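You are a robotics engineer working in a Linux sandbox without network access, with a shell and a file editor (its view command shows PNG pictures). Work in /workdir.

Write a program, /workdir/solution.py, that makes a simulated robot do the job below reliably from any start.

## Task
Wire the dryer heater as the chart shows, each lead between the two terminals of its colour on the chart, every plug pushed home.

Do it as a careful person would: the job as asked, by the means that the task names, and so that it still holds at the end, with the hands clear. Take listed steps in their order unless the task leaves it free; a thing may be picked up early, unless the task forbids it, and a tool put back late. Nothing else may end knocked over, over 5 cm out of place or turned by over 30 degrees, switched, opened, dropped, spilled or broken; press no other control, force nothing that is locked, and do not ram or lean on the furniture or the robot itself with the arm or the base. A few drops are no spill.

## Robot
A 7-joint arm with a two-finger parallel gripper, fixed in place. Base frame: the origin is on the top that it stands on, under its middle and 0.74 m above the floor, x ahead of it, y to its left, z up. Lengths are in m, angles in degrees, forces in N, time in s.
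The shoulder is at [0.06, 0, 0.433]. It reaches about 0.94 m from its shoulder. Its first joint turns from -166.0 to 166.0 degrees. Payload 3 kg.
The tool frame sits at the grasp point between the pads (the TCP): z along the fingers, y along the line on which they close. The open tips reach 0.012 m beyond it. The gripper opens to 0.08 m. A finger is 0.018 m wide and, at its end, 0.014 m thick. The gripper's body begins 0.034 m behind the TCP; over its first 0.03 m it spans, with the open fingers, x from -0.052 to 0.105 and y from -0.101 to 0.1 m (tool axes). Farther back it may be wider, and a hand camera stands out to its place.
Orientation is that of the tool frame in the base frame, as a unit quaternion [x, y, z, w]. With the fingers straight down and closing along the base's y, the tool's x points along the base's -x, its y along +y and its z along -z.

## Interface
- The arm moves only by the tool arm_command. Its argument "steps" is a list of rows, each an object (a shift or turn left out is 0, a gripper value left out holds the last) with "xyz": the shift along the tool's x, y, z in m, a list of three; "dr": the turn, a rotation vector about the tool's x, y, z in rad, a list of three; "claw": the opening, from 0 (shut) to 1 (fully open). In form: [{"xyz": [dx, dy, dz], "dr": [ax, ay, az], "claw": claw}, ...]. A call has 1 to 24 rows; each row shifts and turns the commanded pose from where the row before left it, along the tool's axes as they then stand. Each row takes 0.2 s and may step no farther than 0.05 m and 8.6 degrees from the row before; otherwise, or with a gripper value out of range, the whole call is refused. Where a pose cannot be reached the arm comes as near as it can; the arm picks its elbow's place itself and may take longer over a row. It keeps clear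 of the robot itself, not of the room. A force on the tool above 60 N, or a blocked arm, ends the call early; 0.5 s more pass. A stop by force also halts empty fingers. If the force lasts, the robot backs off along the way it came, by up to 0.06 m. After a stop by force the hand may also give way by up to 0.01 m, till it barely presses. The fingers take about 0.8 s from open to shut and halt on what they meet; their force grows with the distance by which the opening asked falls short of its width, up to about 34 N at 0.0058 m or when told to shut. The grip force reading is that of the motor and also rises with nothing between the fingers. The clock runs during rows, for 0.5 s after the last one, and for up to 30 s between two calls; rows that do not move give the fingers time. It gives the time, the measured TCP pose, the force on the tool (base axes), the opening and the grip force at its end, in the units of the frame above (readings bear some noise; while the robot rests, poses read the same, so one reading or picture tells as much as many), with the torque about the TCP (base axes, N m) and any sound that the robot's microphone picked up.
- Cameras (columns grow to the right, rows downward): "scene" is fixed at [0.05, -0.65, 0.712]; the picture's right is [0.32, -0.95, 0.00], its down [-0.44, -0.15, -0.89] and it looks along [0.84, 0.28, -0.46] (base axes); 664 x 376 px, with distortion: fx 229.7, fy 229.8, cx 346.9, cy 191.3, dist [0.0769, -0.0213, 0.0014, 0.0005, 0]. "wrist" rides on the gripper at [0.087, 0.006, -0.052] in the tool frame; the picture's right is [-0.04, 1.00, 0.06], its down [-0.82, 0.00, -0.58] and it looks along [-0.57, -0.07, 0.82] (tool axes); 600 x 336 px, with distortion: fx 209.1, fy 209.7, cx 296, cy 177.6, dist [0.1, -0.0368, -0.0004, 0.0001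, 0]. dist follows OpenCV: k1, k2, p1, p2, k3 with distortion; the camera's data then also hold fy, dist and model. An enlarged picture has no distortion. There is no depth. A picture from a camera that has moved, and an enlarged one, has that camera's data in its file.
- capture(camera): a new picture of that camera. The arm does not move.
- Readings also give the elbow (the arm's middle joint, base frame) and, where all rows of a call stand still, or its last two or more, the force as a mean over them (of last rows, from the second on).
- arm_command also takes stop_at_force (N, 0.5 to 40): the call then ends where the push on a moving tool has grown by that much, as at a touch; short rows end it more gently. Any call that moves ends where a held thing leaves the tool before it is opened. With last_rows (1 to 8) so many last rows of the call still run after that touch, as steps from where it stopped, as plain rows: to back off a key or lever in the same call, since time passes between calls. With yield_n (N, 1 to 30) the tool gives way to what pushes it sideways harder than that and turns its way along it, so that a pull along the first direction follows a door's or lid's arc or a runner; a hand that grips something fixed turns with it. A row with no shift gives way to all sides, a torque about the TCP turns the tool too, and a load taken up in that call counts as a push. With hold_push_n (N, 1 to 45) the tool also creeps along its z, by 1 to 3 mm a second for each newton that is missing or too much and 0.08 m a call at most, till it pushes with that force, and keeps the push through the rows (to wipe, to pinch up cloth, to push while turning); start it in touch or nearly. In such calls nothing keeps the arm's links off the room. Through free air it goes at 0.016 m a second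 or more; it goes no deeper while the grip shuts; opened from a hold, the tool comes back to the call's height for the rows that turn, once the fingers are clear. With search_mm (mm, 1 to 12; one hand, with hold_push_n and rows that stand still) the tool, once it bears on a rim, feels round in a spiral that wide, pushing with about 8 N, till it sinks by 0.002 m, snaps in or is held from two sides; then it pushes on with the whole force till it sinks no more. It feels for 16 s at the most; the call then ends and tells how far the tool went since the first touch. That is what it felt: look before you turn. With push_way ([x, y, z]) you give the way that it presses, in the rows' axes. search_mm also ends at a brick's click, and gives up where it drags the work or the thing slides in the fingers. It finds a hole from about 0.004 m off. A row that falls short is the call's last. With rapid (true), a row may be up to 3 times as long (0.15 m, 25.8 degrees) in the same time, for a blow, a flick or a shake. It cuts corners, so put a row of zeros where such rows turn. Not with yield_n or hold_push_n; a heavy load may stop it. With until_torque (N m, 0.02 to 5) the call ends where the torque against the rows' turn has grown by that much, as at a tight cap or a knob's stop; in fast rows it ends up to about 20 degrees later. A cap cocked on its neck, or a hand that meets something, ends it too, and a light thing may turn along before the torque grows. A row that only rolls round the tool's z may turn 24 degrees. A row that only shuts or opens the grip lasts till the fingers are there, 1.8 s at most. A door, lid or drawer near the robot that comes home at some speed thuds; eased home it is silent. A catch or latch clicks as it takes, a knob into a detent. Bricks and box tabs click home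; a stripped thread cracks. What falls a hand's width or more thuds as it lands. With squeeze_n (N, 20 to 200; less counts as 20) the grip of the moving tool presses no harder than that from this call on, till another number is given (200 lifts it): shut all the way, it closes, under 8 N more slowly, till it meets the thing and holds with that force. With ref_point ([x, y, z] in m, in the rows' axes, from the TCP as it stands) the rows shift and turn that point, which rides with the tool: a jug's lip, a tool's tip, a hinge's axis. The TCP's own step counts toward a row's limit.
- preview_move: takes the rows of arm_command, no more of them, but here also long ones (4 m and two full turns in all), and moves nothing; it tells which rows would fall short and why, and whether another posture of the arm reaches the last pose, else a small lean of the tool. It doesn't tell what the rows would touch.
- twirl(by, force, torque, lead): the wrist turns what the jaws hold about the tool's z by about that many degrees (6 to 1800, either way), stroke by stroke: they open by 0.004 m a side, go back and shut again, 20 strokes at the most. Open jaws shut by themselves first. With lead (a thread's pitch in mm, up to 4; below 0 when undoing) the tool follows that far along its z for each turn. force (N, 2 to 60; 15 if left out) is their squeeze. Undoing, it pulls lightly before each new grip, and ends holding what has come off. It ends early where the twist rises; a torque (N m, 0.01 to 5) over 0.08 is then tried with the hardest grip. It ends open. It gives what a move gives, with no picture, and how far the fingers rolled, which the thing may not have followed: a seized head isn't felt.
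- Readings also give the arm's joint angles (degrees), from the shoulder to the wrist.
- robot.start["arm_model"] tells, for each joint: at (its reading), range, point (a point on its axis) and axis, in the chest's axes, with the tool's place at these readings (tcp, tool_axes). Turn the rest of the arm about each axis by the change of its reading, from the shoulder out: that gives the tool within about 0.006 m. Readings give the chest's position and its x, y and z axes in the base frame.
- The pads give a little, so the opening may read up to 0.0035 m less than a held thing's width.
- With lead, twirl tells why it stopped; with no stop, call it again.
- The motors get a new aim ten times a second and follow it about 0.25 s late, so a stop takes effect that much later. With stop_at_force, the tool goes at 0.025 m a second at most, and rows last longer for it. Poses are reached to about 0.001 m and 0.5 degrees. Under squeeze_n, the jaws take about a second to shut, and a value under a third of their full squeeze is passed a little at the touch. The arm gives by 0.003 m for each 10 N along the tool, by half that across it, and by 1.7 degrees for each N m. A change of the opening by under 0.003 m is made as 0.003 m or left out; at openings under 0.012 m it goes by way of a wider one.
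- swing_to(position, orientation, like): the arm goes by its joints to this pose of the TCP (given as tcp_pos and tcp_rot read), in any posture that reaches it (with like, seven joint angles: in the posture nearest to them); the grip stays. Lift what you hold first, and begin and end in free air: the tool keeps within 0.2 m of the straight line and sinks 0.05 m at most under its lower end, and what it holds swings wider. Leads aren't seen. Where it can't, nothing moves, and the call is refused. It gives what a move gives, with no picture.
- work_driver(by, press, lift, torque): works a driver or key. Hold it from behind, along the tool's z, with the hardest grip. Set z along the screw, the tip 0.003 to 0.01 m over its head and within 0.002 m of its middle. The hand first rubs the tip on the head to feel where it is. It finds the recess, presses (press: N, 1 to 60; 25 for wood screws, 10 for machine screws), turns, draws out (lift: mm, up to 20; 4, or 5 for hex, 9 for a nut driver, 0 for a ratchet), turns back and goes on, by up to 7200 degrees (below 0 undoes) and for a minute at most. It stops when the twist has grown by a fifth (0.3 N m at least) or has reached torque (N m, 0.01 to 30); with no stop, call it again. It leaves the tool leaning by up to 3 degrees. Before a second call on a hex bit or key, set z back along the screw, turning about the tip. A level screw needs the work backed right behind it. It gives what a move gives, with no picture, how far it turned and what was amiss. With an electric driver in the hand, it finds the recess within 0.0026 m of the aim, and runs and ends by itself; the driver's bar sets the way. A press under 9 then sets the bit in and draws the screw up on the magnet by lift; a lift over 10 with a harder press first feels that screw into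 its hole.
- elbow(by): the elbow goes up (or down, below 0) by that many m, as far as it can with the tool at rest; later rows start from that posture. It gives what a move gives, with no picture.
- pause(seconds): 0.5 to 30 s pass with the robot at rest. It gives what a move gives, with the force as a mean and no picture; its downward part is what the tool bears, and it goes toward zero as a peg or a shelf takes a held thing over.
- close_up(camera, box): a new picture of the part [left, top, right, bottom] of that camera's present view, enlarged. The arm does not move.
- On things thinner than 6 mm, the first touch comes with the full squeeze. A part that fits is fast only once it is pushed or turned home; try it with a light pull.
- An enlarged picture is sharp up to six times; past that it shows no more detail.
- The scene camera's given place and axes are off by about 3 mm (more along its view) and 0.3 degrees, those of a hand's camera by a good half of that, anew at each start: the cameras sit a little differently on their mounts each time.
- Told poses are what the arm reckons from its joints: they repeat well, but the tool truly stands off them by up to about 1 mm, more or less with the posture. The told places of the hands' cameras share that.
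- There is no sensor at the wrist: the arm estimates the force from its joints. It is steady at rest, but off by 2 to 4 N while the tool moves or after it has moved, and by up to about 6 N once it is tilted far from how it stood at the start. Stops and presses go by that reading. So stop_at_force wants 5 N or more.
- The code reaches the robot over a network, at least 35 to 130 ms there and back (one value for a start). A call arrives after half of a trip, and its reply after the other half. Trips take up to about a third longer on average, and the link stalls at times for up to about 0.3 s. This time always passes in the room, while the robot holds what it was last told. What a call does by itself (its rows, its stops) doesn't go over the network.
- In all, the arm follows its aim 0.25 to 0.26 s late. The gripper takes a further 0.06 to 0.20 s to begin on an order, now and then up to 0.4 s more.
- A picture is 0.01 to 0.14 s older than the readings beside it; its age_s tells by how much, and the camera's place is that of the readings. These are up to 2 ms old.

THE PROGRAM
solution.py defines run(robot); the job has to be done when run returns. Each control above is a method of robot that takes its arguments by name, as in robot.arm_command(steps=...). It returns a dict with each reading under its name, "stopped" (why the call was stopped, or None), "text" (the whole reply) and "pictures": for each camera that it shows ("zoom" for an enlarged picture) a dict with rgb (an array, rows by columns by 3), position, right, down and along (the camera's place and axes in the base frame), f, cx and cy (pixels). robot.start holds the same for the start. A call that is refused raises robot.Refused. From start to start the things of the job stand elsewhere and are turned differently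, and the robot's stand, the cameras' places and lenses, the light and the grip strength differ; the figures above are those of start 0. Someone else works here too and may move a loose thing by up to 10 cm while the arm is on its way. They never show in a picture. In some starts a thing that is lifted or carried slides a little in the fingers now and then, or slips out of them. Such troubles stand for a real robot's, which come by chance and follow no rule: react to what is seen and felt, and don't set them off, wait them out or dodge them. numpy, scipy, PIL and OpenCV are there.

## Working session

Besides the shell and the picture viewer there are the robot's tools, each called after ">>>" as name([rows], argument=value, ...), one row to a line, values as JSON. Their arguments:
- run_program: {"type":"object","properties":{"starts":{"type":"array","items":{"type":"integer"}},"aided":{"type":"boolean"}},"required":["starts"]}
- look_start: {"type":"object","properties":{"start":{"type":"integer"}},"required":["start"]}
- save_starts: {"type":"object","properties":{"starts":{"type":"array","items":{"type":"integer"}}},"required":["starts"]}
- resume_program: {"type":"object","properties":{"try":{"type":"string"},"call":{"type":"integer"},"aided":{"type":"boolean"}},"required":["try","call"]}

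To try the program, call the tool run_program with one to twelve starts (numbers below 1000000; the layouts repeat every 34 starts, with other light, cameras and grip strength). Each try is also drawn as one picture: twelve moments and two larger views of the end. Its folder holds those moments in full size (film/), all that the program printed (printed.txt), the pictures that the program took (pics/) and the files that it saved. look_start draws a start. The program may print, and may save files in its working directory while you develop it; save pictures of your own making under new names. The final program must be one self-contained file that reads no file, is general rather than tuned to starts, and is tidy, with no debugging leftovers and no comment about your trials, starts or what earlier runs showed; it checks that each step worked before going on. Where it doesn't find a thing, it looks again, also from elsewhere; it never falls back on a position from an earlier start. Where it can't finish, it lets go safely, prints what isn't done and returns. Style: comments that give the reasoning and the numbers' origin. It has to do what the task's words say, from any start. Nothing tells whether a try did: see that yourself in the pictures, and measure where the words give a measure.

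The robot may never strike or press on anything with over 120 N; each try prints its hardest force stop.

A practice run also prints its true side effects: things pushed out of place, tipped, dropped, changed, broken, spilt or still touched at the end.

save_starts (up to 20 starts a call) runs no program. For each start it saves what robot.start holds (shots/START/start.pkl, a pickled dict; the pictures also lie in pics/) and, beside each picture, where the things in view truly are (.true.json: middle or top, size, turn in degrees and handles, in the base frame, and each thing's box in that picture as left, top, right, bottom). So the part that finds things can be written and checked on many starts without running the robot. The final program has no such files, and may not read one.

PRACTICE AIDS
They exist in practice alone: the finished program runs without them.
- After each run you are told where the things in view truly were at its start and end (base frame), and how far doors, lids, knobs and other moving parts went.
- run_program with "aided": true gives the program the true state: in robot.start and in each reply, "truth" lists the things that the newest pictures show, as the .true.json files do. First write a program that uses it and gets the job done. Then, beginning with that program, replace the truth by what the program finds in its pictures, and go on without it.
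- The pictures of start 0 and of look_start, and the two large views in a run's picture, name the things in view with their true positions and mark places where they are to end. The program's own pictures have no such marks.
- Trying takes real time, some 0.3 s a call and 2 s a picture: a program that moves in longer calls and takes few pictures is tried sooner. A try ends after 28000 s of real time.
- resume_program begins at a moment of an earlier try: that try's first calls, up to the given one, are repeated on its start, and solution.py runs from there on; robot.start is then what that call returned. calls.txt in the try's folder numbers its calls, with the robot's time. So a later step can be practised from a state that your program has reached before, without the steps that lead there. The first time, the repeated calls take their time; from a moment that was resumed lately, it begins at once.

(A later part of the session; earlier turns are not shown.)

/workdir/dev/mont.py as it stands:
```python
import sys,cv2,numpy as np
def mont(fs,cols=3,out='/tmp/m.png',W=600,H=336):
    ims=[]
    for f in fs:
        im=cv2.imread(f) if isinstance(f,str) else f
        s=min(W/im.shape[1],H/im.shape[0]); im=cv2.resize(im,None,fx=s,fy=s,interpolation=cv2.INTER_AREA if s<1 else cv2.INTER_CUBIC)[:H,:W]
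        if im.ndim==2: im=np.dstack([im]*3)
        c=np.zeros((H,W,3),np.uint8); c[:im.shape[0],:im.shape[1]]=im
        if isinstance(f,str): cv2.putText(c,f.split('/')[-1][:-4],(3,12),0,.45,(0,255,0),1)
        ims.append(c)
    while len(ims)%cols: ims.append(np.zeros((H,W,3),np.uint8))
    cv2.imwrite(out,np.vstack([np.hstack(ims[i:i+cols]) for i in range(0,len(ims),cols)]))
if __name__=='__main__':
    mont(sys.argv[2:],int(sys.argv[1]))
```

```bash
cd /workdir; cat dev/p3_find.py dev/p5_job.py; cat dev/rec.py dev/ld.py
```

```text
# ---------------------------------------------------------------- the heater

class Heater:
    def __init__(self, origin, yaw, scale=1.0):
        self.origin, self.yaw, self.scale = np.asarray(origin, float), yaw, scale
        self.inward = heading(yaw)
        self.right = np.cross(self.inward, UP)
        self.axes = np.array([self.right, self.inward, UP])

    def at(self, x, y, z):
        return self.origin + np.array([x, y, z]) @ self.axes

    def local(self, points):
        return (points - self.origin) @ self.axes.T

    def box(self, *spans):
        return self.origin + corners(spans) @ self.axes

    def socket(self, index):
        return self.at(SOCKET_X[index] * self.scale, 0, SOCKET_Z * self.scale)


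def lid_cues(rgb):
    """Brightness and yellowness, as logarithms, so that light and colour cast only shift them."""
    log = np.log(smooth(rgb, 0.6) + 12)
    return log[..., 0] + log[..., 1], log[..., 1] - log[..., 2]


def lid_pattern(cell):
    """The heater's lid (336 x 72 mm): grey, with a lettered white strip and a yellow plate."""
    lid = np.full((72, 336, 3), 135, np.float32)
    lid[1:30] = 215
    lid[41:66, 224:319] = 190, 170, 65
    for middle, half in zip(BLOCK_X / MM + 168, (20, 30, 16, 35)):
        lid[20:29, int(middle - half):int(middle + half)] = 140
    for middle in SOCKET_X / MM + 168:
        lid[3:18, int(middle - 4):int(middle + 5)] = 110
    size = round(336 * MM / cell), round(72 * MM / cell)
    return lid_cues(cv2.resize(lid, size, interpolation=cv2.INTER_AREA))


def match_lid(view, middle, reach, yaws, cell, scales=(1.02,)):
    """The best likeness (-1 to 1) of the lid within `reach` of `middle`, and the heater there."""
    pattern = lid_pattern(cell)
    window = np.full(pattern[0].shape, 1 / pattern[0].size, np.float32)
    best = -1.0, None
    for yaw, scale in itertools.product(yaws, scales):
        frame = Heater([middle[0], middle[1], -5 * MM], yaw, scale)
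        xs = np.arange(-reach - 0.168, reach + 0.168, cell) * scale
        ys = np.arange(-reach - 0.036, reach + 0.036, cell) * scale
        rgb, seen = view.sample(lattice(frame.at(0, 0, HEATER_TOP * scale),
                                        frame.right, xs, frame.inward, ys))
        score = sum(cv2.matchTemplate(cue, wanted, cv2.TM_CCOEFF_NORMED)
                    for cue, wanted in zip(lid_cues(rgb), pattern)) / 2
        score[cv2.matchTemplate(seen.astype(np.float32), window, cv2.TM_CCORR) < 0.8] = -1
        row, column = np.unravel_index(score.argmax(), score.shape)
        if score[row, column] > best[0]:
            # The lid's front edge lies 22 mm behind the sockets.
            origin = frame.at(xs[column] + (168 * MM - cell / 2) * scale,
                              ys[row] - (22 * MM + cell / 2) * scale, 0)
            best = float(score[row, column]), Heater(origin, yaw, scale)
    return best


def ring_score(grey, cell):
    """High where a dark hole (radius 1.7 mm) lies within a brighter metal ring (2.3 mm)."""
    steps = np.arange(-round(3 * MM / cell), round(3 * MM / cell) + 1) * cell
    radius = np.hypot(steps, steps[:, None])
    quarter = (np.arctan2(steps[:, None], steps) // (np.pi / 2)) % 4
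    log = np.log(grey + 15)

    def mean(where):
        return cv2.filter2D(log, -1, where.astype(np.float32) / where.sum())

    ring = (radius > 1.9 * MM) & (radius < 2.7 * MM)
    return np.min([mean(ring & (quarter == q)) for q in range(4)], 0) - mean(radius < 1.3 * MM)


def find_ring(view, heater, expected, reach):
    """The middle of the socket near `expected`, in the plane of the blocks' faces, or None."""
    cell = 0.25 * MM
    steps = np.arange(-reach - 3 * MM, reach + 3 * MM, cell)
    points = lattice(expected, heater.right, steps, UP, steps)
    rgb, seen = view.sample(points)
    score = ring_score(rgb.mean(-1), cell) * ndimage.minimum_filter(seen, 21, mode="constant")
    peak = np.unravel_index(score.argmax(), score.shape)
    if score[peak] < 0.2:
        return None
    # The true middle is the point about which the picture is most nearly round.
    angles = np.radians(np.arange(0, 360, 15))[:, None]
    spokes = (np.arange(0.4, 3.5, 0.3)[:, None, None] * MM
              * (np.cos(angles) * heater.right + np.sin(angles) * UP))
    plane = np.array([heater.right, UP]) * MM

    def unevenness(offset):
        grey = view.sample(points[peak] + offset @ plane + spokes)[0].mean(-1)
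        return grey.var(1).mean() / (grey.var() + 1e-6)

    fit = minimize(unevenness, [0, 0], method="Nelder-Mead", options={
        "initial_simplex": [[0, 0], [0.3, 0], [0, 0.3]], "xatol": 0.02, "fatol": 0.01})
    return points[peak] + fit.x @ plane if fit.fun < 0.4 else None


def find_rings(view, heater):
    """The sockets of a roughly known heater in one picture: {index: point on its line of sight}."""
    cell = 0.5 * MM
    xs, zs = np.arange(-0.19, 0.19, cell), np.arange(-0.035, 0.035, cell)
    middle = heater.at(0, 0, SOCKET_Z * heater.scale)
    rgb, seen = view.sample(lattice(middle, heater.right, xs, UP, zs))
    score = np.clip(ring_score(rgb.mean(-1), cell), 0, 0.5) * seen
    score = cv2.dilate(score, np.ones((7, 7), np.uint8))
    best, found = 0, None
    for scale, slope in itertools.product(np.arange(0.9, 1.16, 0.01), np.arange(-0.05, 0.051, 0.01)):
        # The row as a whole is sought within 22 mm (44 cells), so that no letter passes for a hole.
        x, z = SOCKET_X * scale, SOCKET_X * slope
        cells = zip(np.searchsorted(zs, z), np.searchsorted(xs, x))
        total = sum(score[r - 44:r + 45, c - 44:c + 45] for r, c in cells)
        if total.max() > best:
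            best = total.max()
            row, column = np.argwhere(total == best).mean(0)
            found = x + (column - 44) * cell, z + (row - 44) * cell
    rings = {index: find_ring(view, heater, middle + x * heater.right + z * UP, 4 * MM)
             for index, (x, z) in enumerate(zip(*found))} if found else {}
    return {index: ring for index, ring in rings.items() if ring is not None}


def fit_heater(rough, sightings):
    """The heater whose sockets lie on these lines of sight (index, camera, point); and the misfit."""
    def posed(x):
        return Heater(rough.origin + x[:3] * MM, rough.yaw + x[3], rough.scale + x[4] / 100)

    def misses(x):
        heater = posed(x)
        return np.concatenate([np.cross(heater.socket(index) - camera, unit(point - camera)) / MM
                               for index, camera, point in sightings])

    fit = least_squares(misses, np.zeros(5), loss="soft_l1", f_scale=0.5)
    return posed(fit.x), np.median(np.linalg.norm(fit.fun.reshape(-1, 3), axis=1)) * MM


# ---------------------------------------------------------------- measuring before the work

HOVER = 0.125       # TCP height over the bench at which the fingers clear the heater's lid


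def find_heater(arm, robot):
    """Candidates for the heater, the likeliest first: from the start's pictures, then from above."""
    def search(view):
        return match_lid(view, arm.place, 0.6, range(0, 360, 4), 6 * MM)

    # The lid's likeness is over 0.7 where it is in full view; other things stay below.
    found = [search(View(robot.start["pictures"]["scene"])),
             search(arm.as_view(robot.start["pictures"]["wrist"]))]
    ahead = yaw_of(arm.place - SHOULDER)
    for turn, good in ((None, 0.8), (0, 0.72), (35, 0.72), (-35, 0.72), (70, 0.65), (-70, 0), (0, 0)):
        if turn is not None:
            spot = SHOULDER * [1, 1, 0] + heading(ahead + turn) * 0.42
            arm.travel(*arm.looking_pose(spot, ahead + turn, 85, 0.46))
            arm.settle()
            found.append(search(arm.picture()))
        found.sort(key=lambda candidate: candidate[0])
        dbg('lid', [round(c[0], 2) for c in found])
        if found[-1][0] > good:
            yield found.pop()[1]


def measure_heater(arm, heater):
    """The heater to half a millimetre, from its sockets; None if they are not where expected."""
    def measure(looks, find):
        sightings = []
        for pose, xs in looks:
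            if arm.travel(*pose):
                arm.settle()
                keep('rings', 0)
                view = arm.close_up(heater.box(xs, (0,), (0.02, 0.06)))
                rings = find(view)
                dbg('rings', [k for k in rings if rings[k] is not None])
                sightings += [(index, view.place, ring) for index, ring in rings.items() if ring is not None]
        # More than eight sightings cannot all come from one place.
        if len(sightings) < 11:
            return None
        fitted, misfit = fit_heater(heater, sightings)
        dbg('heater', fitted.origin, round(fitted.yaw, 2), round(fitted.scale, 4), misfit)
        keep('h', (fitted.origin, fitted.yaw, fitted.scale))
        return fitted if misfit < 2 * MM and abs(fitted.scale - 1) < 0.15 else None

    heater = measure([(arm.looking_pose(heater.at(0.02 * side, 0, SOCKET_Z), heater.yaw + 25 * side, 50, 0.27),
                       (-0.18, 0.18)) for side in (-1, 0, 1)], lambda view: find_rings(view, heater))
    if heater is None:
        return None
    # The arm's own error changes with its posture, so the hand now stands as it will to plug in.
    return measure([((heater.at(x, -0.06, 0.08), tool_axes(heater.yaw)), (x - 0.07, x + 0.07))
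                    for x in np.linspace(0.125, -0.125, 6)],
                   lambda view: {index: find_ring(view, heater, heater.socket(index), 6 * MM) for index in range(8)})


def look_at_chart(arm, heater):
    """The chart's colours, once two readings agree."""
    readings = []
    for x, dip, reach in ((0, 35, 0.36), (0, 42, 0.3), (-0.15, 40, 0.3), (0.15, 40, 0.3), (0, 50, 0.5)):
        arm.travel(*arm.looking_pose(heater.at(x, 0.2, 0.1), heater.yaw, dip, 0.47))
        arm.settle()
        keep('chart', 0)
        colours = read_chart(arm.close_up(heater.box((x - reach, x + reach), (0.2,), (0.05, 0.25))), heater)
        dbg('chart', colours)
        if colours and colours in readings:
            return colours
        readings.append(colours)
    raise Stuck("the chart could not be read")


# ---- development recorder
import pickle as _pickle, traceback as _tb, time as _time
np.set_printoptions(precision=4, suppress=True, linewidth=200)
_LOG = []; _TXT = []
def dbg(*a): _TXT.append(' '.join(str(x) for x in a))
def keep(name, v): _LOG.append({'call': 'keep', 'name': name, 'value': v})
class _Rec:
    def __init__(s, r): s.r = r; s.start = r.start; s.Refused = r.Refused; s.n = 0; _LOG.append({'call': 'start', 'n': 0, 'reply': dict(r.start)})
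    def __getattr__(s, name):
        def f(**k):
            s.n += 1
            o = getattr(s.r, name)(**k)
            _LOG.append({'call': name, 'n': s.n, 'args': k, 'reply': dict(o)})
            if 'tcp_pos' in o and name != 'pause':
                dbg(f'   #{s.n}', name[:5], len(k.get('steps', [])), o['time'], o['tcp_pos'], o['force'], o['grip_width'], [int(j) for j in o['joint angles']], o.get('heard', ''), (o['stopped'] or '')[:90])
            elif name != 'pause': dbg(f'   #{s.n}', name, o['text'][:150] if name == 'preview_move' else '')
            return o
        return f
_run = run
def run(robot):
    t = _time.time()
    try: _run(_Rec(robot))
    except Exception: print(_tb.format_exc()[-900:])
    print('real', round(_time.time() - t), 'cpu', round(_time.process_time()))
    for e in _LOG:
        if 'reply' in e:
            e['reply']['pictures'] = {c: dict(p, rgb=cv2.imencode('.png', p['rgb'])[1]) for c, p in e['reply'].get('pictures', {}).items()}
    _pickle.dump(_LOG, open('log.pkl', 'wb')); open('dbg.txt', 'w').write('\n'.join(_TXT) + '\n')
import sys,pickle,glob,time,os;sys.path.insert(0,'/workdir/dev')
from mont import mont
exec(compile(''.join(open(f).read() for f in sorted(glob.glob('/workdir/dev/p[0-9]*.py'))),'/workdir/dev/all.py','exec'))
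open('/workdir/dev/all.py','w').write(''.join(open(f).read() for f in sorted(glob.glob('/workdir/dev/p[0-9]*.py'))))
np.set_printoptions(precision=2,suppress=True,linewidth=200)
class _R: pass
def load(run):
    """returns log, list of dict(view, tag, n, place, axes, opening, truth)"""
    L=pickle.load(open(f'/workdir/runs/{run}/log.pkl','rb'))
    for e in L:
        if 'reply' in e:
            for p in e['reply']['pictures'].values(): p['rgb']=cv2.imdecode(p['rgb'],1)
    r=_R();r.start=L[0]['reply'];arm=Arm(r);V=[];tag=(None,None);K={}
    for e in L[1:]:
        if e['call']=='keep':
            tag=(e['name'],e['value']);K[e['name']]=e['value']
            if e['name']=='camera_error': arm.camera_error=e['value']
            continue
        o=e['reply']
        if 'tcp_pos' in o: arm.note(o)
        for p in o['pictures'].values():
            V.append(dict(view=arm.as_view(p),pic=p,tag=tag[0],val=tag[1],n=e['n'],place=arm.place,axes=arm.axes,opening=arm.opening,truth=o.get('truth'),K=dict(K),joints=arm.joints,where=e.get('where')))
    return L,V
def bgr(v): return np.clip(v.rgb if hasattr(v,'rgb') else v,0,255).astype(np.uint8)[...,::-1].copy()
PAL=np.array([[0,0,0],[0,0,255],[0,200,230],[255,80,0]],float)
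def showb(b,plugs=(),crop=True):
    im=np.full(b.seen.shape+(3,),120.);im[b.seen]=255
    for c in range(4): im+=b.shares[...,c:c+1]*(PAL[c]-im)
    im=im.astype(np.uint8)
    pt=lambda p:tuple(int(v) for v in b.cells(p))[::-1]
    for p in plugs:
        cv2.arrowedLine(im,pt(p.middle),pt(p.middle+p.axis*.03),(0,200,0),1,tipLength=.3)
        for q,_ in b.cord(p): cv2.circle(im,pt(q),1,(255,0,255),-1)
    im=im[::-1].copy()
    for p in plugs:
        x,y=pt(p.middle+p.axis*.04);cv2.putText(im,'%d'%(getattr(p,'score',0)*100),(x-8,im.shape[0]-y),0,.4,(0,120,0),1)
    return im
def dbg(*a): pass
def keep(*a): pass
```

```bash
cd /workdir; cat dev/p4_see.py
```

```text
# ---------------------------------------------------------------- the chart and the leads

COLOURS = ("black", "red", "yellow", "blue")


def ramp(value, low, high):
    return np.clip((value - low) / (high - low), 0, 1)


def disc(radius):
    return cv2.getStructuringElement(cv2.MORPH_ELLIPSE, (2 * radius + 1,) * 2)


def colour_shares(rgb, seen):
    """How far (0 to 1) each millimetre cell of a flat map has each of the COLOURS."""
    # The bench's colour is the median over 52 mm, and ratios to it cancel light and colour cast.
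    # What is not in sight is chequered black and white, which leaves a median as it is.
    chequer = 255 * (np.indices(seen.shape) // 4).sum(0) % 510
    small = np.where(seen[..., None], rgb, chequer[..., None])[2::4, 2::4].astype(np.uint8)
    bench = cv2.resize(cv2.medianBlur(small, 13), seen.shape[::-1]).astype(np.float32)
    r, g, b = np.moveaxis((rgb + 10) / (bench + 10), -1, 0)
    light = (r + g) / 2

    def share(contrast, least):
        # An edge lies at half of the contrast nearby, or of the least that such a lead has.
        return ramp(contrast / np.maximum(cv2.dilate(contrast, disc(3)), least), 0.35, 0.6)

    red = share(r - g, 0.45) * ramp(g / r, 0.8, 0.7)
    blue = np.maximum(share(b - r, 0.7), ramp(b / r, 2.0, 2.5)) * ramp(r, 1.0, 0.8)
    # The bench may be as yellow as the lead, which still stands out from the shade around it.
    ridge = cv2.morphologyEx(light, cv2.MORPH_TOPHAT, disc(10))
    yellow = np.maximum(share(ridge, 0.27), ramp(light - b, 0.25, 0.4))
    yellow *= ramp(light - b / 4, 0.7, 0.75) * ramp(light - b, -0.2, -0.1) * (1 - red)
    # Shade keeps the bench's warm tint; black plastic is neutral even in its highlights.
    black = ramp(light - 0.7 * (b - r), 0.56, 0.4) * ramp(light, 0.8, 0.7) * (1 - np.maximum(red, blue))
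    # Closing fills the highlight, up to 4 mm wide, that runs along a barrel.
    shares = np.stack([black, red, yellow, blue], -1) * seen[..., None]
    return cv2.morphologyEx(shares, cv2.MORPH_CLOSE, disc(2))


def read_chart(view, heater):
    """The colour (an index into COLOURS) of each of the eight terminals, or None.

    The chart draws the terminals as dots in a line, in pairs like the sockets and in their order.
    """
    # Ink is what a spot lacks of the paper's red, green and blue; glare weakens all three alike.
    rgb = smooth(view.rgb, 0.7) + 10
    ink = 1 - rgb / cv2.morphologyEx(smooth(rgb, 1.5), cv2.MORPH_CLOSE, disc(15))
    inks = unit([(1, 1, 1), (0.2, 1, 1), (0, 0.2, 1), (1, 0.7, 0.1)])
    strength = ink.max(-1) * view.clear
    inked = strength > np.maximum(0.55 * cv2.dilate(strength, disc(3)), 0.12)
    depth = smooth(ndimage.distance_transform_edt(inked), 1)
    dots = [(depth[row, column], column, row, np.argmax(inks @ ink[row, column]))
            for row, column in np.argwhere((depth > 2.2) & (depth == ndimage.maximum_filter(depth, 13)))]
    rightward = np.diff(view.project([heater.at(-0.1, 0.2, 0.15), heater.at(0.1, 0.2, 0.15)]), axis=0)[0]
    dots = np.array(sorted(dots, reverse=True)[:150]).reshape(-1, 4)
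    size, places, colours = dots[:, 0], dots[:, 1:3], dots[:, 3].astype(int)
    for first, last in itertools.permutations(range(len(dots)), 2):
        line = places[last] - places[first]
        if line @ unit(rightward) <= 0.6 * np.linalg.norm(line):
            continue
        along = (places - places[first]) @ line / (line @ line)
        off = np.linalg.norm(places - places[first] - along[:, None] * line, axis=1)
        # Letters and the drawn wires are less than half as thick as the dots.
        usual = size[first] + along * (size[last] - size[first])
        row = np.flatnonzero((abs(along - 0.5) < 0.51) & (off < 0.6 * usual)
                             & (abs(size - usual) < 0.3 * usual))
        row = row[np.argsort(along[row])]
        if sorted(colours[row]) == [0, 0, 1, 1, 2, 2, 3, 3]:
            gaps = np.diff(along[row])
            if (gaps[1::2] > np.maximum(gaps[:-1:2], gaps[2::2])).all() and gaps.max() < 0.25:
                return colours[row].tolist()
    return None


class Plug:
    """`middle` is the middle of the barrel; `axis` points along the pin; `score` is up to 1."""

    def __init__(self, colour, middle, axis, score=0.0):
        self.colour, self.middle, self.axis, self.score = colour, middle, axis, score


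def sight_plug(view, rough, reach, turns):
    """The barrel near `rough` in one close view, in the plane through it that faces the camera.

    Its two sides are sharp edges a diameter apart, whatever the colours, highlights and shadows.
    """
    cell = 0.2 * MM
    along, across = (np.arange(-half - reach, half + reach, cell) for half in (BARREL, 2 * PLUG_RADIUS))
    length, radius = round(BARREL / cell) | 1, round(PLUG_RADIUS / cell)
    inside = (abs(across) <= reach)[:, None] & (abs(along) <= reach)
    side = unit(np.cross(rough.axis, rough.middle - view.place))
    steps = np.arange(-50, 51) * MM
    own = colour_shares(*view.sample(lattice(rough.middle, rough.axis, steps, side, steps)))[..., rough.colour]
    best = Plug(rough.colour, rough.middle, rough.axis)
    for turn in np.radians(turns):
        axis, normal = (np.cos(turn) * a + np.sin(turn) * b for a, b in ((rough.axis, side), (side, -rough.axis)))
        points = lattice(rough.middle, axis, along, normal, across)
        rgb, seen = view.sample(points)
        root = cv2.blur(np.sqrt(rgb), (7, 1))
        step = np.linalg.norm(np.roll(root, 1, 0) - np.roll(root, -1, 0), axis=-1)
        step = np.maximum(step - cv2.blur(step, (1, 9)), 0)
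        edge = cv2.blur(cv2.blur(step / (step + 0.3) * seen, (length, 1)), (25, 1))
        # The radius varies by some percent; the weaker side counts most.
        sides = np.max([np.sqrt(np.abs(np.roll(edge, a, 0) * np.roll(edge, -b, 0)))
                        for a in range(radius - 2, radius + 3) for b in (a, a + 1)], axis=0)
        cells = ((points - rough.middle) @ np.transpose([rough.axis, side]) - steps[0]) / MM
        colour = cv2.remap(own, cells.astype(np.float32), None, cv2.INTER_LINEAR)
        colour = cv2.blur(colour, (length, 2 * radius + 1))
        score = sides * (0.3 + 0.7 * ramp(colour, 0, 0.7)) * inside
        peak = np.unravel_index(score.argmax(), score.shape)
        if score[peak] > best.score:
            best = Plug(rough.colour, points[peak], axis, float(score[peak]))
    return best


def fit_plug(plug, views):
    """The plug in space: each of two views gives a plane that holds its axis."""
    for reach, turns in ((12 * MM, np.arange(-21, 22, 1.5)), (3 * MM, np.arange(-2, 2.1, 0.4))):
        seen = [sight_plug(view, plug, reach, turns) for view in views]
        if not all(s.score for s in seen):
            return Plug(plug.colour, plug.middle, plug.axis)
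        rays = [unit(s.middle - view.place) for s, view in zip(seen, views)]
        normals = [unit(np.cross(s.axis, ray)) for s, ray in zip(seen, rays)]
        axis = unit(np.cross(*normals))
        # The place along the axis is seen less sharply, so it has a tenth of the weight.
        planes = np.vstack([normals, 0.1 * np.cross(normals, rays)])
        middle = np.linalg.lstsq(planes, (planes * ([s.middle for s in seen] * 2)).sum(1), rcond=None)[0]
        plug = Plug(plug.colour, middle, axis * np.sign(axis @ plug.axis), min(s.score for s in seen))
    return plug


class Bench:
    """The bench as seen from above, in millimetre cells of the heater's frame."""

    XS, YS = np.arange(-640, 640) * MM, np.arange(-400, 120) * MM

    def __init__(self, heater, front=None):
        self.heater, self.front, self.camera = heater, front, None
        self.points = lattice(heater.at(0, 0, PLUG_RADIUS), heater.right, self.XS,
                              heater.inward, self.YS)
        self.shares = np.zeros(self.points.shape[:2] + (len(COLOURS),), np.float32)
        self.seen = np.zeros(self.points.shape[:2], bool)
        self.edges = np.zeros(self.points.shape[:2], np.float32)
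        self.leads = self.shares > 0

    def add(self, view):
        rgb, seen = view.sample(self.points)
        root = np.sqrt(rgb)
        self.camera = view.place
        if self.front is None:
            # The bench's front edge runs along the heater, and the floor beyond it is darker.
            rows = np.median(root[:, abs(self.XS) < 0.15].mean(-1), axis=1)
            drop = (rows[8:] - rows[:-8]) * (self.YS[4:-4] < -0.17)
            self.front = self.YS[4 + drop.argmax()] if drop.max() > 1 else self.YS[0]
        seen &= (self.YS > self.front + 3 * MM)[:, None]
        step = np.linalg.norm(cv2.morphologyEx(root, cv2.MORPH_GRADIENT, disc(1)), axis=-1)
        shares = colour_shares(rgb, seen)
        fresh = seen & ~self.seen
        self.shares[fresh], self.edges[fresh] = shares[fresh], ramp(step[fresh], 0.7, 2.2)
        self.seen |= seen
        # Leads, unlike patches of light and shade, have sharp edges.
        self.leads = self.shares * cv2.dilate(self.edges, disc(2))[..., None] > 0.5
        # The dark seam along a coloured lead is no black one.
        self.leads[..., 0] &= cv2.dilate(self.leads[..., 1:].any(-1).astype(np.uint8), disc(3)) == 0

    def cells(self, points):
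        x, y, _ = np.moveaxis(self.heater.local(points), -1, 0)
        return (np.clip(np.rint((y - self.YS[0]) / MM).astype(int), 0, len(self.YS) - 1),
                np.clip(np.rint((x - self.XS[0]) / MM).astype(int), 0, len(self.XS) - 1))

    def may_hold(self, points):
        """For points over the bench and each colour: whether this view allows such a lead there."""
        rays = points - self.camera
        cells = self.cells(self.camera + rays * (self.points[0, 0, 2] - self.camera[2]) / rays[..., 2:])
        return self.leads[cells], self.seen[cells][..., None]

    def plugs(self, colour):
        """The loose plugs of a colour, the clearest first."""
        own = self.shares[..., colour]
        # Blurred by 3 mm a cord keeps half of its colour, a barrel nine tenths.
        middles = self.points[::2, ::2][smooth(own, 3)[::2, ::2] > 0.55]
        # Another lead that lies across a plug speaks neither for it nor against it.
        maybe = np.maximum(own, 0.7 * self.shares.max(-1))
        scores = []
        axes = [heading(yaw) for yaw in range(0, 360, 6)]
        for axis in axes:
            def shade(layer, along, across):
                offsets = lattice(0, axis, along, np.cross(UP, axis), across) * MM * self.heater.scale
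                return layer[self.cells(middles[:, None, None] + offsets)]

            barrel = shade(maybe, range(-10, 11, 4), (-4, 4)).min(1).mean(1)
            flanks = shade(own, range(-10, 11, 4), (-9, -7, 7, 9)).mean((1, 2))
            front = shade(own, (17, 20), (-5, -3.5, 3.5, 5)).mean((1, 2))
            beyond_pin = shade(own, (29, 33, 37), (-3, 0, 3)).max(1).mean(1)
            boot = shade(maybe, (-15, -18, -21, -24), (-1, 1)).mean((1, 2))
            cord = shade(maybe, (-29, -33, -37), (-4, -2, 0, 2, 4)).max(1).mean(1)
            sides = np.minimum(*(shade(self.edges, range(-10, 11, 4), side * np.arange(5, 8)).max(1).mean(1)
                                 for side in (-1, 1)))
            shape = barrel * (2 + boot + cord) / 4 - 0.3 * flanks - 0.5 * front - 0.15 * beyond_pin
            mine = ramp(shade(own, range(-10, 11, 4), (-3, 0, 3)).mean((1, 2)), 0.2, 0.6)
            scores.append(shape * mine * (0.3 + 0.7 * sides))
        scores, found = np.array(scores), []
        while scores.size and scores.max() > 0.5:
            turn, best = np.unravel_index(scores.argmax(), scores.shape)
            found.append(Plug(colour, middles[best], axes[turn], scores.max()))
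            along = (middles - middles[best]) @ axes[turn]
            across = (middles - middles[best]) @ np.cross(UP, axes[turn])
            scores[:, (abs(along) < 24 * MM) & (abs(across) < 9 * MM)] = 0
        return found

    def cord(self, plug):
        """The cord from a plug on, each 5 mm as far as it is seen: (point, yaw toward the plug)."""
        own = smooth(np.maximum(self.shares[..., plug.colour], 0.4 * self.shares.max(-1)), 1)
        point, yaw, path = plug.middle - plug.axis * (BARREL / 2 + BOOT), yaw_of(plug.axis), []
        turns = np.arange(-33, 34, 3)
        while len(path) < 45:
            ways = np.array([-heading(yaw + turn) for turn in turns])
            ahead = own[self.cells(point + np.arange(3, 14, 2)[:, None, None] * MM * ways)].mean(0)
            best = np.argmax(ahead - 0.002 * abs(turns))
            if ahead[best] < 0.42:
                break
            point, yaw = point + 5 * MM * ways[best], yaw + turns[best]
            path.append((point, yaw))
        return path
```

```bash
cd /workdir; cat dev/p6_job.py
```

```text
# ---------------------------------------------------------------- choosing a hold

GRIP_BEHIND = 2.5 * MM      # from the barrel's middle, so that the pads stay off the socket's block
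TUG = 12                    # a pull that no loose lead gives, and twice the force reading's drift
SLACK = 0.25                # the shortest cord is 0.29 m long
# The hand's underside in tool axes: body, its wider upper part, plug box, camera, fingers.
HAND = np.vstack([corners([(-20, 20), np.linspace(-101, 101, 21), (-34,)]),
                  corners([(-28, 28), np.linspace(-101, 101, 21), (-55,)]),
                  corners([(-52, -36), (-22, 0, 22), (-48,)]),
                  corners([(71, 90, 108), np.linspace(-65, 65, 14), (-43,)]),
                  corners([(-9, 9), (-25, -11, 11, 25), (12,)]),
                  corners([(-11, 11), (-40, 40), (-22,)])]) * MM


class Hold:
    """A way to take a lead at `point`: by the plug, or `distance` down its cord."""

    def __init__(self, plug, point, way, distance, skew, lean):
        self.plug, self.point, self.distance, self.skew, self.lean = plug, point, distance, skew, lean
        self.yaw = way + skew
        self.axes = tool_axes(self.yaw, lean)
        self.direct = distance == 0 and abs(skew) < 90
        # Shutting pads turn a skew plug straight; the opening leaves 3.5 mm on each side of it.
        slant = np.radians(wrap(2 * skew) / 2)
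        self.opening = 2 * (PAD_HALF * abs(np.tan(slant)) + PLUG_RADIUS / np.cos(slant) + 3.5 * MM)
        self.cost = self.clutter = self.tries = 0

    def place(self, level):
        """The TCP with the fingertips at this height, over the hold."""
        lean = np.radians(self.lean)
        depth = FINGER_TIP * np.cos(lean) + PAD_HALF * abs(np.sin(lean))
        place = self.point - heading(self.yaw) * (depth - PLUG_RADIUS) * np.tan(lean)
        return np.array([place[0], place[1], level + depth])


def plug_holds(plug):
    point = plug.middle - plug.axis * GRIP_BEHIND
    return [Hold(plug, point, yaw_of(plug.axis), 0, skew + back, lean)
            for skew in (0, -10, 10, -20, 20, -30, 30) for back in (0, 180) for lean in (0, 10, -10)]


def cord_holds(plug, bench):
    return [Hold(plug, point, way, 0.03 + 0.01 * count, skew + back, lean)
            for count, (point, way) in enumerate(bench.cord(plug)[1::2])
            for skew in (0, -30, 30) for back in (0, 180) for lean in (0, 12, -20)]


def box_gap(points, box):
    low, high = np.transpose(box)
    return np.maximum(low - points, points - high).max(-1).min()


class Wiring:
    def __init__(self, arm, heater, chart):
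        self.arm, self.heater, self.chart = arm, heater, chart
        self.level = heater.origin[2]
        self.seated = set()
        self.failures, self.cleared = [], 0
        self.bench = Bench(heater)

    def open_sockets(self, colour):
        return [k for k, wanted in enumerate(self.chart) if wanted == colour and k not in self.seated]

    def anchor(self, colour):
        """Where the cord leaves the plug that is already in, if one is."""
        for index in self.seated:
            if self.chart[index] == colour:
                return self.heater.socket(index) - self.heater.inward * (BARREL + BOOT)
        return None

    def solids(self):
        """Boxes in the heater's frame: the row of blocks, the heater's body, the seated plugs."""
        boxes = [[(-0.158, 0.158), (0, 0.02), (0.027, 0.056)], [(-0.17, 0.17), (0.02, 0.095), (0, 0.089)]]
        boxes += [[(SOCKET_X[k] - 0.007, SOCKET_X[k] + 0.007), (-BARREL - BOOT, 0),
                   (SOCKET_Z - 0.006, SOCKET_Z + 0.006)] for k in self.seated]
        return np.array(boxes) * self.heater.scale

    def fixtures(self):
        """What must not be taken for a loose lead in a picture."""
        return [self.heater.box(*box) for box in self.solids()] + [corners(PLATE), FOOT]

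    def room(self, place, axes):
        """The hand's least distance from the heater, the chart behind it and the robot's plate."""
        hand = place + HAND @ axes.T
        local = self.heater.local(hand)
        # The hand comes from above, so it cannot get under anything either.
        gaps = [box_gap(local, [x, y, (-1, z[1])]) for x, y, z in self.solids()]
        return min(*gaps, 0.085 - local[:, 1].max(), box_gap(hand, [PLATE[0], PLATE[1], (-1, 1)]))

    def survey(self, x, y):
        """Looks down from over (x, y) before the heater; the loose plugs, each with its score."""
        arm, heater = self.arm, self.heater
        # With this lean the fingers are seen against the heater and hide none of the bench.
        axes = tool_axes(heater.yaw, -25)
        arm.travel(heater.at(x, y, 0.39) - axes @ arm.camera_place, axes)
        arm.settle()
        self.bench = Bench(heater, self.bench.front)
        side = np.sign(heater.local(SHOULDER)[0])
        for middle in (x, x + 0.3 * side, x - 0.3 * side):
            keep('survey', (middle - x, sorted(self.seated)))
            view = arm.close_up(heater.box((middle - 0.17, middle + 0.17), (-0.3, 0.04), (0,)))
            self.bench.add(view.hide(self.fixtures()))
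            plugs = [plug for colour in range(len(COLOURS)) if self.open_sockets(colour)
                     for plug in self.bench.plugs(colour)[:len(self.open_sockets(colour))]]
            if sum(plug.score > 0.7 for plug in plugs) == 8 - len(self.seated):
                break
        dbg('SURVEY', *[f'{COLOURS[p.colour][:3]}{(heater.local(p.middle)[:2] / MM).round()}{wrap(yaw_of(p.axis) - heater.yaw):.0f}/{p.score:.2f}' for p in plugs], 'front', round(self.bench.front, 3))
        return plugs

    def clutter(self, hold, maps):
        """How much cord (1: one right across a finger) is where the fingers come down and shut."""
        own = PLUG_RADIUS if hold.distance == 0 else CORD_RADIUS
        reach = hold.opening / 2 + FINGER_THICK
        across = np.arange(-reach, reach, 2 * MM)
        offsets = lattice(0, heading(hold.yaw), np.arange(-10, 11, 2) * MM, hold.axes[:, 1], across)
        points = np.array([self.over(hold.point, z) + offsets for z in np.arange(3, 44, 5) * MM])
        # A cord can only be where each view that sees the place shows its colour.
        shown, seen = map(np.array, zip(*(bench.may_hold(points) for bench in maps)))
        cords = shown.any(0) & (shown | ~seen).all(0)
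        beside = abs(offsets @ heading(hold.yaw - hold.skew + 90)) > own + 2.5 * MM
        between = (abs(across) < hold.opening / 2 + 3 * MM)[:, None]
        lying = cords[0].any(-1) * beside * np.where(between, 2, 0.5)
        # A wired lead's cord hangs in the air; between the fingers it would catch above the pads.
        wired = sorted({self.chart[index] for index in self.seated} - {hold.plug.colour})
        hanging = cords[1:][..., wired].any((0, -1)) * np.where(between, 1.5, 0.2)
        return (lying + hanging).sum() / 15

    def rate(self, holds, maps):
        """The holds for which the hand has room, the best first. A cost of 1 is an extra move."""
        rated = []
        for hold in holds:
            place = hold.place(self.level)
            room = self.room(place, hold.axes)
            if room < 4 * MM or not 0.15 < np.linalg.norm((place - SHOULDER)[:2]) < 0.76:
                continue
            hold.clutter = self.clutter(hold, maps)
            hold.cost = (0.35 * (wrap(2 * hold.skew) / 60) ** 2 + abs(hold.lean) / 100
                         + 0.4 * ramp(room, 12 * MM, 4 * MM) + 0.8 * hold.clutter
                         + (not hold.direct) + 5 * hold.distance + 2 * max(0.8 - hold.plug.score, 0))
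            for failed in self.failures:
                if np.linalg.norm((failed.point - hold.point)[:2]) < 0.015:
                    hold.tries += 1
                    hold.cost += 0.7 + 0.7 * (abs(wrap(failed.yaw - hold.yaw)) < 8)
            rated.append(hold)
        return sorted(rated, key=lambda hold: hold.cost)

    def choose(self, plugs):
        """The best hold on any loose plug that the arm can take up, or None."""
        holds = self.rate([hold for plug in plugs for hold in plug_holds(plug) + cord_holds(plug, self.bench)],
                          [self.bench])
        for hold in holds:
            # The plug that is nearer to the lead's sockets goes first, and draws the other after it.
            sockets = [self.heater.socket(index) for index in self.open_sockets(hold.plug.colour)]
            hold.cost += 3 * abs((hold.plug.middle - np.mean(sockets, axis=0)) @ self.heater.right)
        usable = []
        for hold in sorted(holds, key=lambda hold: hold.cost)[:400]:
            if usable and hold.cost > min(other.cost for other in usable):
                break
            down = hold.place(self.level)
            poses = [(self.over(down), hold.axes), (down, hold.axes)]
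            strain = self.arm.kinematics.posture(poses, self.arm.joints)[1]
            if strain < 30 and "no clear posture" not in self.arm.shortfall(poses):
                hold.cost += max(strain - 4, 0) / 15
                usable.append(hold)
        return min(usable, key=lambda hold: hold.cost, default=None)

    def buries(self, colour, plug):
        """Whether this lead, once wired, would keep the hand from a plug of another lead."""
        x, y, _ = self.heater.local(plug.middle)
        ends = SOCKET_X[np.equal(self.chart, colour)] * self.heater.scale
        # Its cord hangs in a loop up to 0.19 m long; the fingers need 0.03 m beside that, and the
        # hand's body, 0.1 m to each side, must stay behind its plugs.
        loop = np.ptp(ends) / 2 * np.sqrt(ramp(y, -0.2, -0.05)) + 0.03
        return plug.colour != colour and (y > -0.22 and abs(x - ends.mean()) < loop
                                          or y > -0.052 and abs(x - ends).min() < 0.11)

    def plan(self, plugs):
        """The next hold, and whether it is only to clear the way; (None, False) if there is none."""
        options = []
        begun = {self.chart[k] for k in self.seated} & {plug.colour for plug in plugs}
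        for colour in begun or {plug.colour for plug in plugs}:
            hold = self.choose([plug for plug in plugs if plug.colour == colour])
            buried = [plug for plug in plugs if self.buries(colour, plug)]
            if hold is not None:
                options.append((hold.cost + 2 * len(buried), colour, hold, buried))
        if not options:
            return None, False
        _, self.next_colour, hold, buried = min(options)
        if buried and not begun and self.cleared < 4:
            clearing = self.choose(buried)
            if clearing is not None and clearing.cost < 3:
                self.cleared += 1
                return clearing, True
        return hold, False

    def over(self, place, height=HOVER):
        return np.array([place[0], place[1], self.level + height])

    # ------------------------------------------------------------ taking a lead

    def look_at(self, point):
        self.arm.settle()
        keep('close', point)
        return self.arm.close_up(point + corners([(-0.045, 0.045), (-0.045, 0.045), (0,)]))

    def aim(self, hold):
        """Goes over the hold and corrects it from close by; None if the lead isn't there."""
        arm, down = self.arm, hold.place(self.level)
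        # A second view, from the side on which the arm is more at ease, gives heights.
        stops = [min((self.over(down) + side * hold.axes[:, 1] for side in (-0.08, 0.08)),
                     key=lambda place: abs(np.linalg.norm((place - SHOULDER)[:2]) - 0.5)
                     + (self.room(place, hold.axes) < 0.01)), self.over(down)]
        maps = [self.bench]
        views = []
        for place in stops:
            if not arm.travel(place, hold.axes, [(stops[-1], hold.axes), (down, hold.axes)]):
                return None
            views.append(self.look_at(hold.point))
            maps.append(Bench(self.heater, self.bench.front))
            maps[-1].add(views[-1].hide(self.fixtures()))
        if hold.distance:
            # The cord may be off the bench; from straight above that shifts it least.
            near, way = maps[-1], hold.yaw - hold.skew
            aside = np.arange(-20, 21) * MM
            points = lattice(hold.point, heading(way), np.arange(-6, 7) * MM, heading(way + 90), aside)
            share = smooth(near.shares[..., hold.plug.colour], 1.5)[near.cells(points)].mean(1)
            best = np.argmax(share - 10 * abs(aside))
            dbg('CORD', aside[best], share[best])
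            if share[best] < 0.3:
                return None
            holds = [Hold(hold.plug, points[best].mean(0), way, hold.distance, hold.skew, hold.lean)]
        else:
            plug = fit_plug(hold.plug, views)
            dbg('FIT', (self.heater.local(plug.middle) / MM).round(1), 'yaw %.0f pitch %.1f score %.2f' % (wrap(yaw_of(plug.axis) - self.heater.yaw), np.degrees(plug.axis[2]), plug.score))
            if plug.score < 0.45 or not -2 * MM < plug.middle[2] - self.level < 0.05:
                return None
            holds = [other for other in plug_holds(plug) if other.direct == hold.direct]
        for better in self.rate(holds, maps)[:6]:
            dbg('BETTER', better.skew, better.lean, round(better.clutter, 2))
            if better.clutter > hold.clutter + 1 + hold.tries:
                break
            down = better.place(self.level - 2 * MM)
            if not arm.shortfall([(self.over(down), better.axes), (down, better.axes)]):
                return better
        return None

    def take(self, hold):
        """Lowers the fingers till they touch, and shuts them; False if they met something early."""
        arm = self.arm
        arm.grip(hold.opening)
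        # A plug that lies on other cords is gripped at its own height.
        raised = hold.distance == 0 and hold.point[2] - self.level > PLUG_RADIUS + 5 * MM
        level = hold.point[2] - PLUG_RADIUS - 3 * MM if raised else self.level - 4 * MM
        if not (arm.move(self.over(hold.place(0)), hold.axes)
                and arm.move(hold.place(level + 0.032), hold.axes, step=0.02)):
            return False
        for force in (6, 9):
            arm.move(hold.place(level), hold.axes, step=3 * MM, stop_at_force=force)
            height = arm.place[2] - hold.place(hold.point[2])[2]
            dbg('TOUCH', ((arm.place - hold.place(self.level)) / MM).round(1), round(height / MM, 1))
            if height < -1.5 * MM:
                break
        # Fingertips that rest on a cord still reach just below the plug's axis.
        if height > 0:
            return False
        arm.shift(UP * 0.7 * MM)
        arm.grip(0)
        dbg('GRIP', arm.opening)
        return True

    def holds_plug(self):
        # The pads give by 1.4 mm; a cord pinched beside the barrel adds over 2 mm.
        return abs(self.arm.opening + 1.4 * MM - 2 * PLUG_RADIUS * self.heater.scale) < 1.3 * MM

    def let_go(self):
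        """Sets down what is held, opens and rises, feeling for a wired cord caught on a finger."""
        arm = self.arm
        down = self.over(arm.place, FINGER_TIP + 5 * MM)
        if MM < arm.opening < 0.018 and self.room(down, arm.axes) > 4 * MM:
            arm.move(down, step=5 * MM, stop_at_force=8)
        arm.grip(0.04)
        start = self.over(arm.place, CARRY)
        if not self.seated:
            arm.move(self.over(start))
            return
        # A caught cord is taut before the hand is 0.23 m up. It slips off sideways, to one side.
        for aside in (0, 0.1, -0.1, 0.18, -0.18):
            if aside:
                arm.move(start, stop_at_force=TUG)
                if self.room(start + aside * arm.axes[:, 1], arm.axes) > 4 * MM:
                    arm.shift(aside * arm.axes[:, 1], stop_at_force=TUG)
            arm.move(self.over(arm.place, 0.23), stop_at_force=TUG)
            if not arm.stopped:
                return
            dbg('SNAG', aside)
        raise Stuck("a cord is caught on a finger")

    def carry(self, place, axes, then):
        """Carries what is held to over `place`. If the lead is held back, it returns: False."""
        arm = self.arm
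        start = self.over(arm.place, min(arm.place[2] - self.level, CARRY)), arm.axes
        if (arm.move(self.over(arm.place, CARRY), stop_at_force=TUG)
                and arm.travel(self.over(place, CARRY), axes, [(then, axes)], stop_at_force=TUG)):
            return True
        dbg('HELD BACK', arm.stopped)
        if arm.stopped:
            arm.travel(self.over(start[0], arm.place[2] - self.level), start[1], stop_at_force=TUG)
        return False

    def lay_down(self, hold):
        """Brings what is held to a clear spot, such that the plug points at the heater."""
        arm, heater, bench = self.arm, self.heater, self.bench
        colour = hold.plug.colour
        others = np.delete(bench.leads, colour, axis=-1).any(-1)
        clear = ndimage.distance_transform_edt(~others) * MM
        anchor, options = self.anchor(colour), []
        for x, y in itertools.product(np.arange(-0.24, 0.241, 0.01), np.arange(-0.17, -0.075, 0.01)):
            spot = heater.at(x, y, PLUG_RADIUS)
            # A plug trails behind a dragged cord, the more so the farther off that is held.
            trail = ramp(hold.distance, 0.03, 0.12)
            way = unit(trail * unit(hold.plug.middle - spot + heater.inward * MM) + (1.01 - trail) * heater.inward)
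            goal = Hold(hold.plug, spot - way * hold.distance, yaw_of(way), hold.distance,
                        0 if abs(hold.skew) < 90 else 180, hold.lean)
            reach = np.linalg.norm((np.array([spot, goal.point]) - SHOULDER)[:, :2], axis=1)
            taut = 0 if anchor is None else np.linalg.norm(goal.point - anchor) + hold.distance - SLACK
            cost = (ramp(clear[bench.cells(spot)], 0.04, 0) + 20 * max(abs(reach - 0.52).max() - 0.17, 0)
                    + 100 * max(taut, 0) + 2 * np.linalg.norm(spot - hold.plug.middle)
                    + 50 * max(bench.front + 0.04 - heater.local(goal.point)[1], 0)
                    + sum(self.buries(other, Plug(colour, spot, way)) * (3 if other == self.next_colour else 0.2)
                          for other in range(len(COLOURS)))
                    + 2 * abs(y + 0.12) + 10 * (self.room(goal.place(self.level), goal.axes) < 8 * MM))
            options.append((cost, len(options), goal))
        cost, _, goal = min(options)
        dbg('LAY', (heater.local(goal.point) / MM).round(), round(wrap(goal.yaw - heater.yaw)), round(cost, 2))
        down = goal.place(self.level + 3 * MM)
        done = self.carry(down, goal.axes, down) and arm.opening > MM
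        self.let_go()
        return done

    # ------------------------------------------------------------ plugging in

    def push(self, mouth, axes, limit, most):
        """Pushes on until the plug snaps in, the TCP is `limit` past `mouth`, or with `most` N."""
        arm, inward = self.arm, self.heater.inward
        for _ in range(20):
            depth, force = (arm.place - mouth) @ inward, -arm.force @ inward
            dbg('  push %.1f %.1f' % (depth / MM, force), ((arm.place - mouth) @ self.heater.axes.T / MM).round(1)[::2], arm.heard)
            if "snap" in arm.heard or depth > limit or force > most:
                break
            # The arm gives by a third of a millimetre for each newton.
            arm.command([{"xyz": (axes.T @ inward * MM).tolist()}] * (3 if force < most - 12 else 1))
        dbg('PUSH %.1f %.0fN' % (depth / MM, force), arm.heard)
        # Eased off, the hand doesn't spring forward when the fingers open.
        arm.command([{"xyz": (axes.T @ inward * (arm.force @ inward) * 0.15 * MM).tolist()}] * 2)
        return "snap" in arm.heard

    def plug_in(self, index, tip, lean):
        """Enters the held plug, whose pin ends at `tip` in tool axes; False if it finds no hole."""
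        arm, inward = self.arm, self.heater.inward
        axes = tool_axes(self.heater.yaw, lean)
        mouth = self.heater.socket(index) - axes @ tip
        before = mouth - inward * 6 * MM
        if not (self.carry(before - inward * 0.01, axes, mouth) and self.holds_plug()
                and arm.move(before, axes, step=0.01)):
            return False
        arm.heard = ""
        arm.settle()
        arm.move(mouth + inward * PIN, axes, step=2 * MM, stop_at_force=9)
        dbg('ENTER', index + 1, ((arm.place - mouth) @ self.heater.axes.T / MM).round(1))
        # The socket begins to resist 3 mm in; a pin that stops sooner stands on the block's face.
        for reach in (5, 9):
            if (arm.place - mouth) @ inward < 3 * MM and self.holds_plug():
                arm.command([{}] * 5, hold_push_n=15, search_mm=reach, push_way=(axes.T @ inward).tolist())
                dbg('SEARCH', ((arm.place - mouth) @ self.heater.axes.T / MM).round(1), str(arm.stopped)[17:45])
        if (arm.place - mouth) @ inward < 3 * MM or not self.holds_plug():
            arm.move(before, axes, step=0.01)
            return False
        home = self.push(mouth, axes, PIN + 2.5 * MM, 40)
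        if not home:
            self.press_home(index)
        return True

    def press_home(self, index):
        """Pushes on the barrel's rear shoulder, where the pads cannot slide as they do on its sides."""
        arm, heater = self.arm, self.heater
        axes = tool_axes(heater.yaw)
        # The TCP when the plug is home, with the pads' lower half behind the barrel.
        home = heater.socket(index) + UP * 4 * MM - heater.inward * (BARREL * heater.scale + PAD_HALF)
        arm.grip(20 * MM)
        arm.move(home - heater.inward * (PIN + 2 * MM), axes, step=0.01)
        arm.grip(6 * MM)
        arm.heard = ""
        done = self.push(home, axes, 2.5 * MM, 52)
        dbg('PRESS', done, arm.opening)
        return done

    def gap(self, index, view):
        """How far a seated plug stands out from its socket's block; None if it isn't seen there."""
        home = self.heater.socket(index) - self.heater.inward * BARREL * self.heater.scale / 2
        plug = sight_plug(view, Plug(self.chart[index], home, self.heater.inward), 12 * MM, (0,))
        dbg('GAP', index + 1, ((plug.middle - home) @ self.heater.axes.T / MM).round(1), round(plug.score, 2))
        return (home - plug.middle) @ self.heater.inward if plug.score > 0.45 else None

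    # ------------------------------------------------------------ the whole job

    def socket_for(self, plug, plugs):
        """Of a lead's two sockets, the one on this plug's side, so that the cord doesn't cross."""
        sockets = self.open_sockets(plug.colour)
        mates = [other for other in plugs if other.colour == plug.colour and other is not plug]
        if len(sockets) == 2 and mates:
            return sockets[int((plug.middle - mates[0].middle) @ self.heater.right > 0)]
        return min(sockets, key=lambda k: np.linalg.norm(self.heater.socket(k) - plug.middle))

    def work_on(self, planned, plugs, clearing):
        """Plugs in what is held there, or else lays it down better; False if neither came about."""
        arm = self.arm
        dbg('HOLD', COLOURS[planned.plug.colour], (self.heater.local(planned.point)[:2] / MM).round(), 'dist', planned.distance, 'skew', planned.skew, 'lean', planned.lean, 'cost %.2f clutter %.2f' % (planned.cost, planned.clutter), 'CLEARING' * clearing)
        hold = self.aim(planned)
        if hold is None:
            return False
        if not self.take(hold) or arm.opening < MM:
            self.let_go()
            return False
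        pitch = np.degrees(np.arcsin(hold.plug.axis[2]))
        tip = hold.point - tool_axes(hold.yaw, pitch)[:, 0] * (GRIP_BEHIND + (BARREL / 2 + PIN) * self.heater.scale)
        tip = arm.axes.T @ (tip - arm.place) * [1, 0, 1]
        dbg('TIP', (tip / MM).round(1))
        index = self.socket_for(planned.plug, plugs)
        if (hold.direct and not clearing and self.holds_plug()
                and self.plug_in(index, tip, np.clip(hold.lean - pitch, -10, 20))):
            self.seated.add(index)
            # The fingers open no wider than the gap between two seated plugs allows.
            arm.grip(20 * MM)
            arm.move(self.over(arm.place), step=0.02)
            self.gap(index, self.look_at(self.heater.socket(index) - self.heater.inward * 0.015))
            return True
        if arm.opening > MM:
            return self.lay_down(hold)
        self.let_go()
        return False

    def wire(self):
        viewpoints = itertools.cycle([(-0.15, -0.15), (0.15, -0.15), (0, -0.26), (0, -0.15)])
        viewpoint = 0, -0.15
        for _ in range(ROUNDS):
            plugs = self.survey(*viewpoint)
            hold, clearing = self.plan(plugs)
            if hold is not None and self.work_on(hold, plugs, clearing):
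                viewpoint = 0, -0.15
            else:
                viewpoint = next(viewpoints)
                dbg('FAILED')
            if hold is not None:
                self.failures.append(hold)
            if len(self.seated) == 8:
                break


ROUNDS = 20
CARRY = 0.08


def run(robot):
    arm = Arm(robot)
    arm.shift(UP * max(0, 0.3 - arm.place[2]))
    arm.calibrate()
    heater = next(filter(None, (measure_heater(arm, rough) for rough in find_heater(arm, robot))), None)
    arm.shift(UP * 0.1)
    wiring = Wiring(arm, heater, look_at_chart(arm, heater))
    wiring.wire()
    wiring.survey(0, -0.15)
    print('seated', len(wiring.seated), 'rounds', len(wiring.failures))
```

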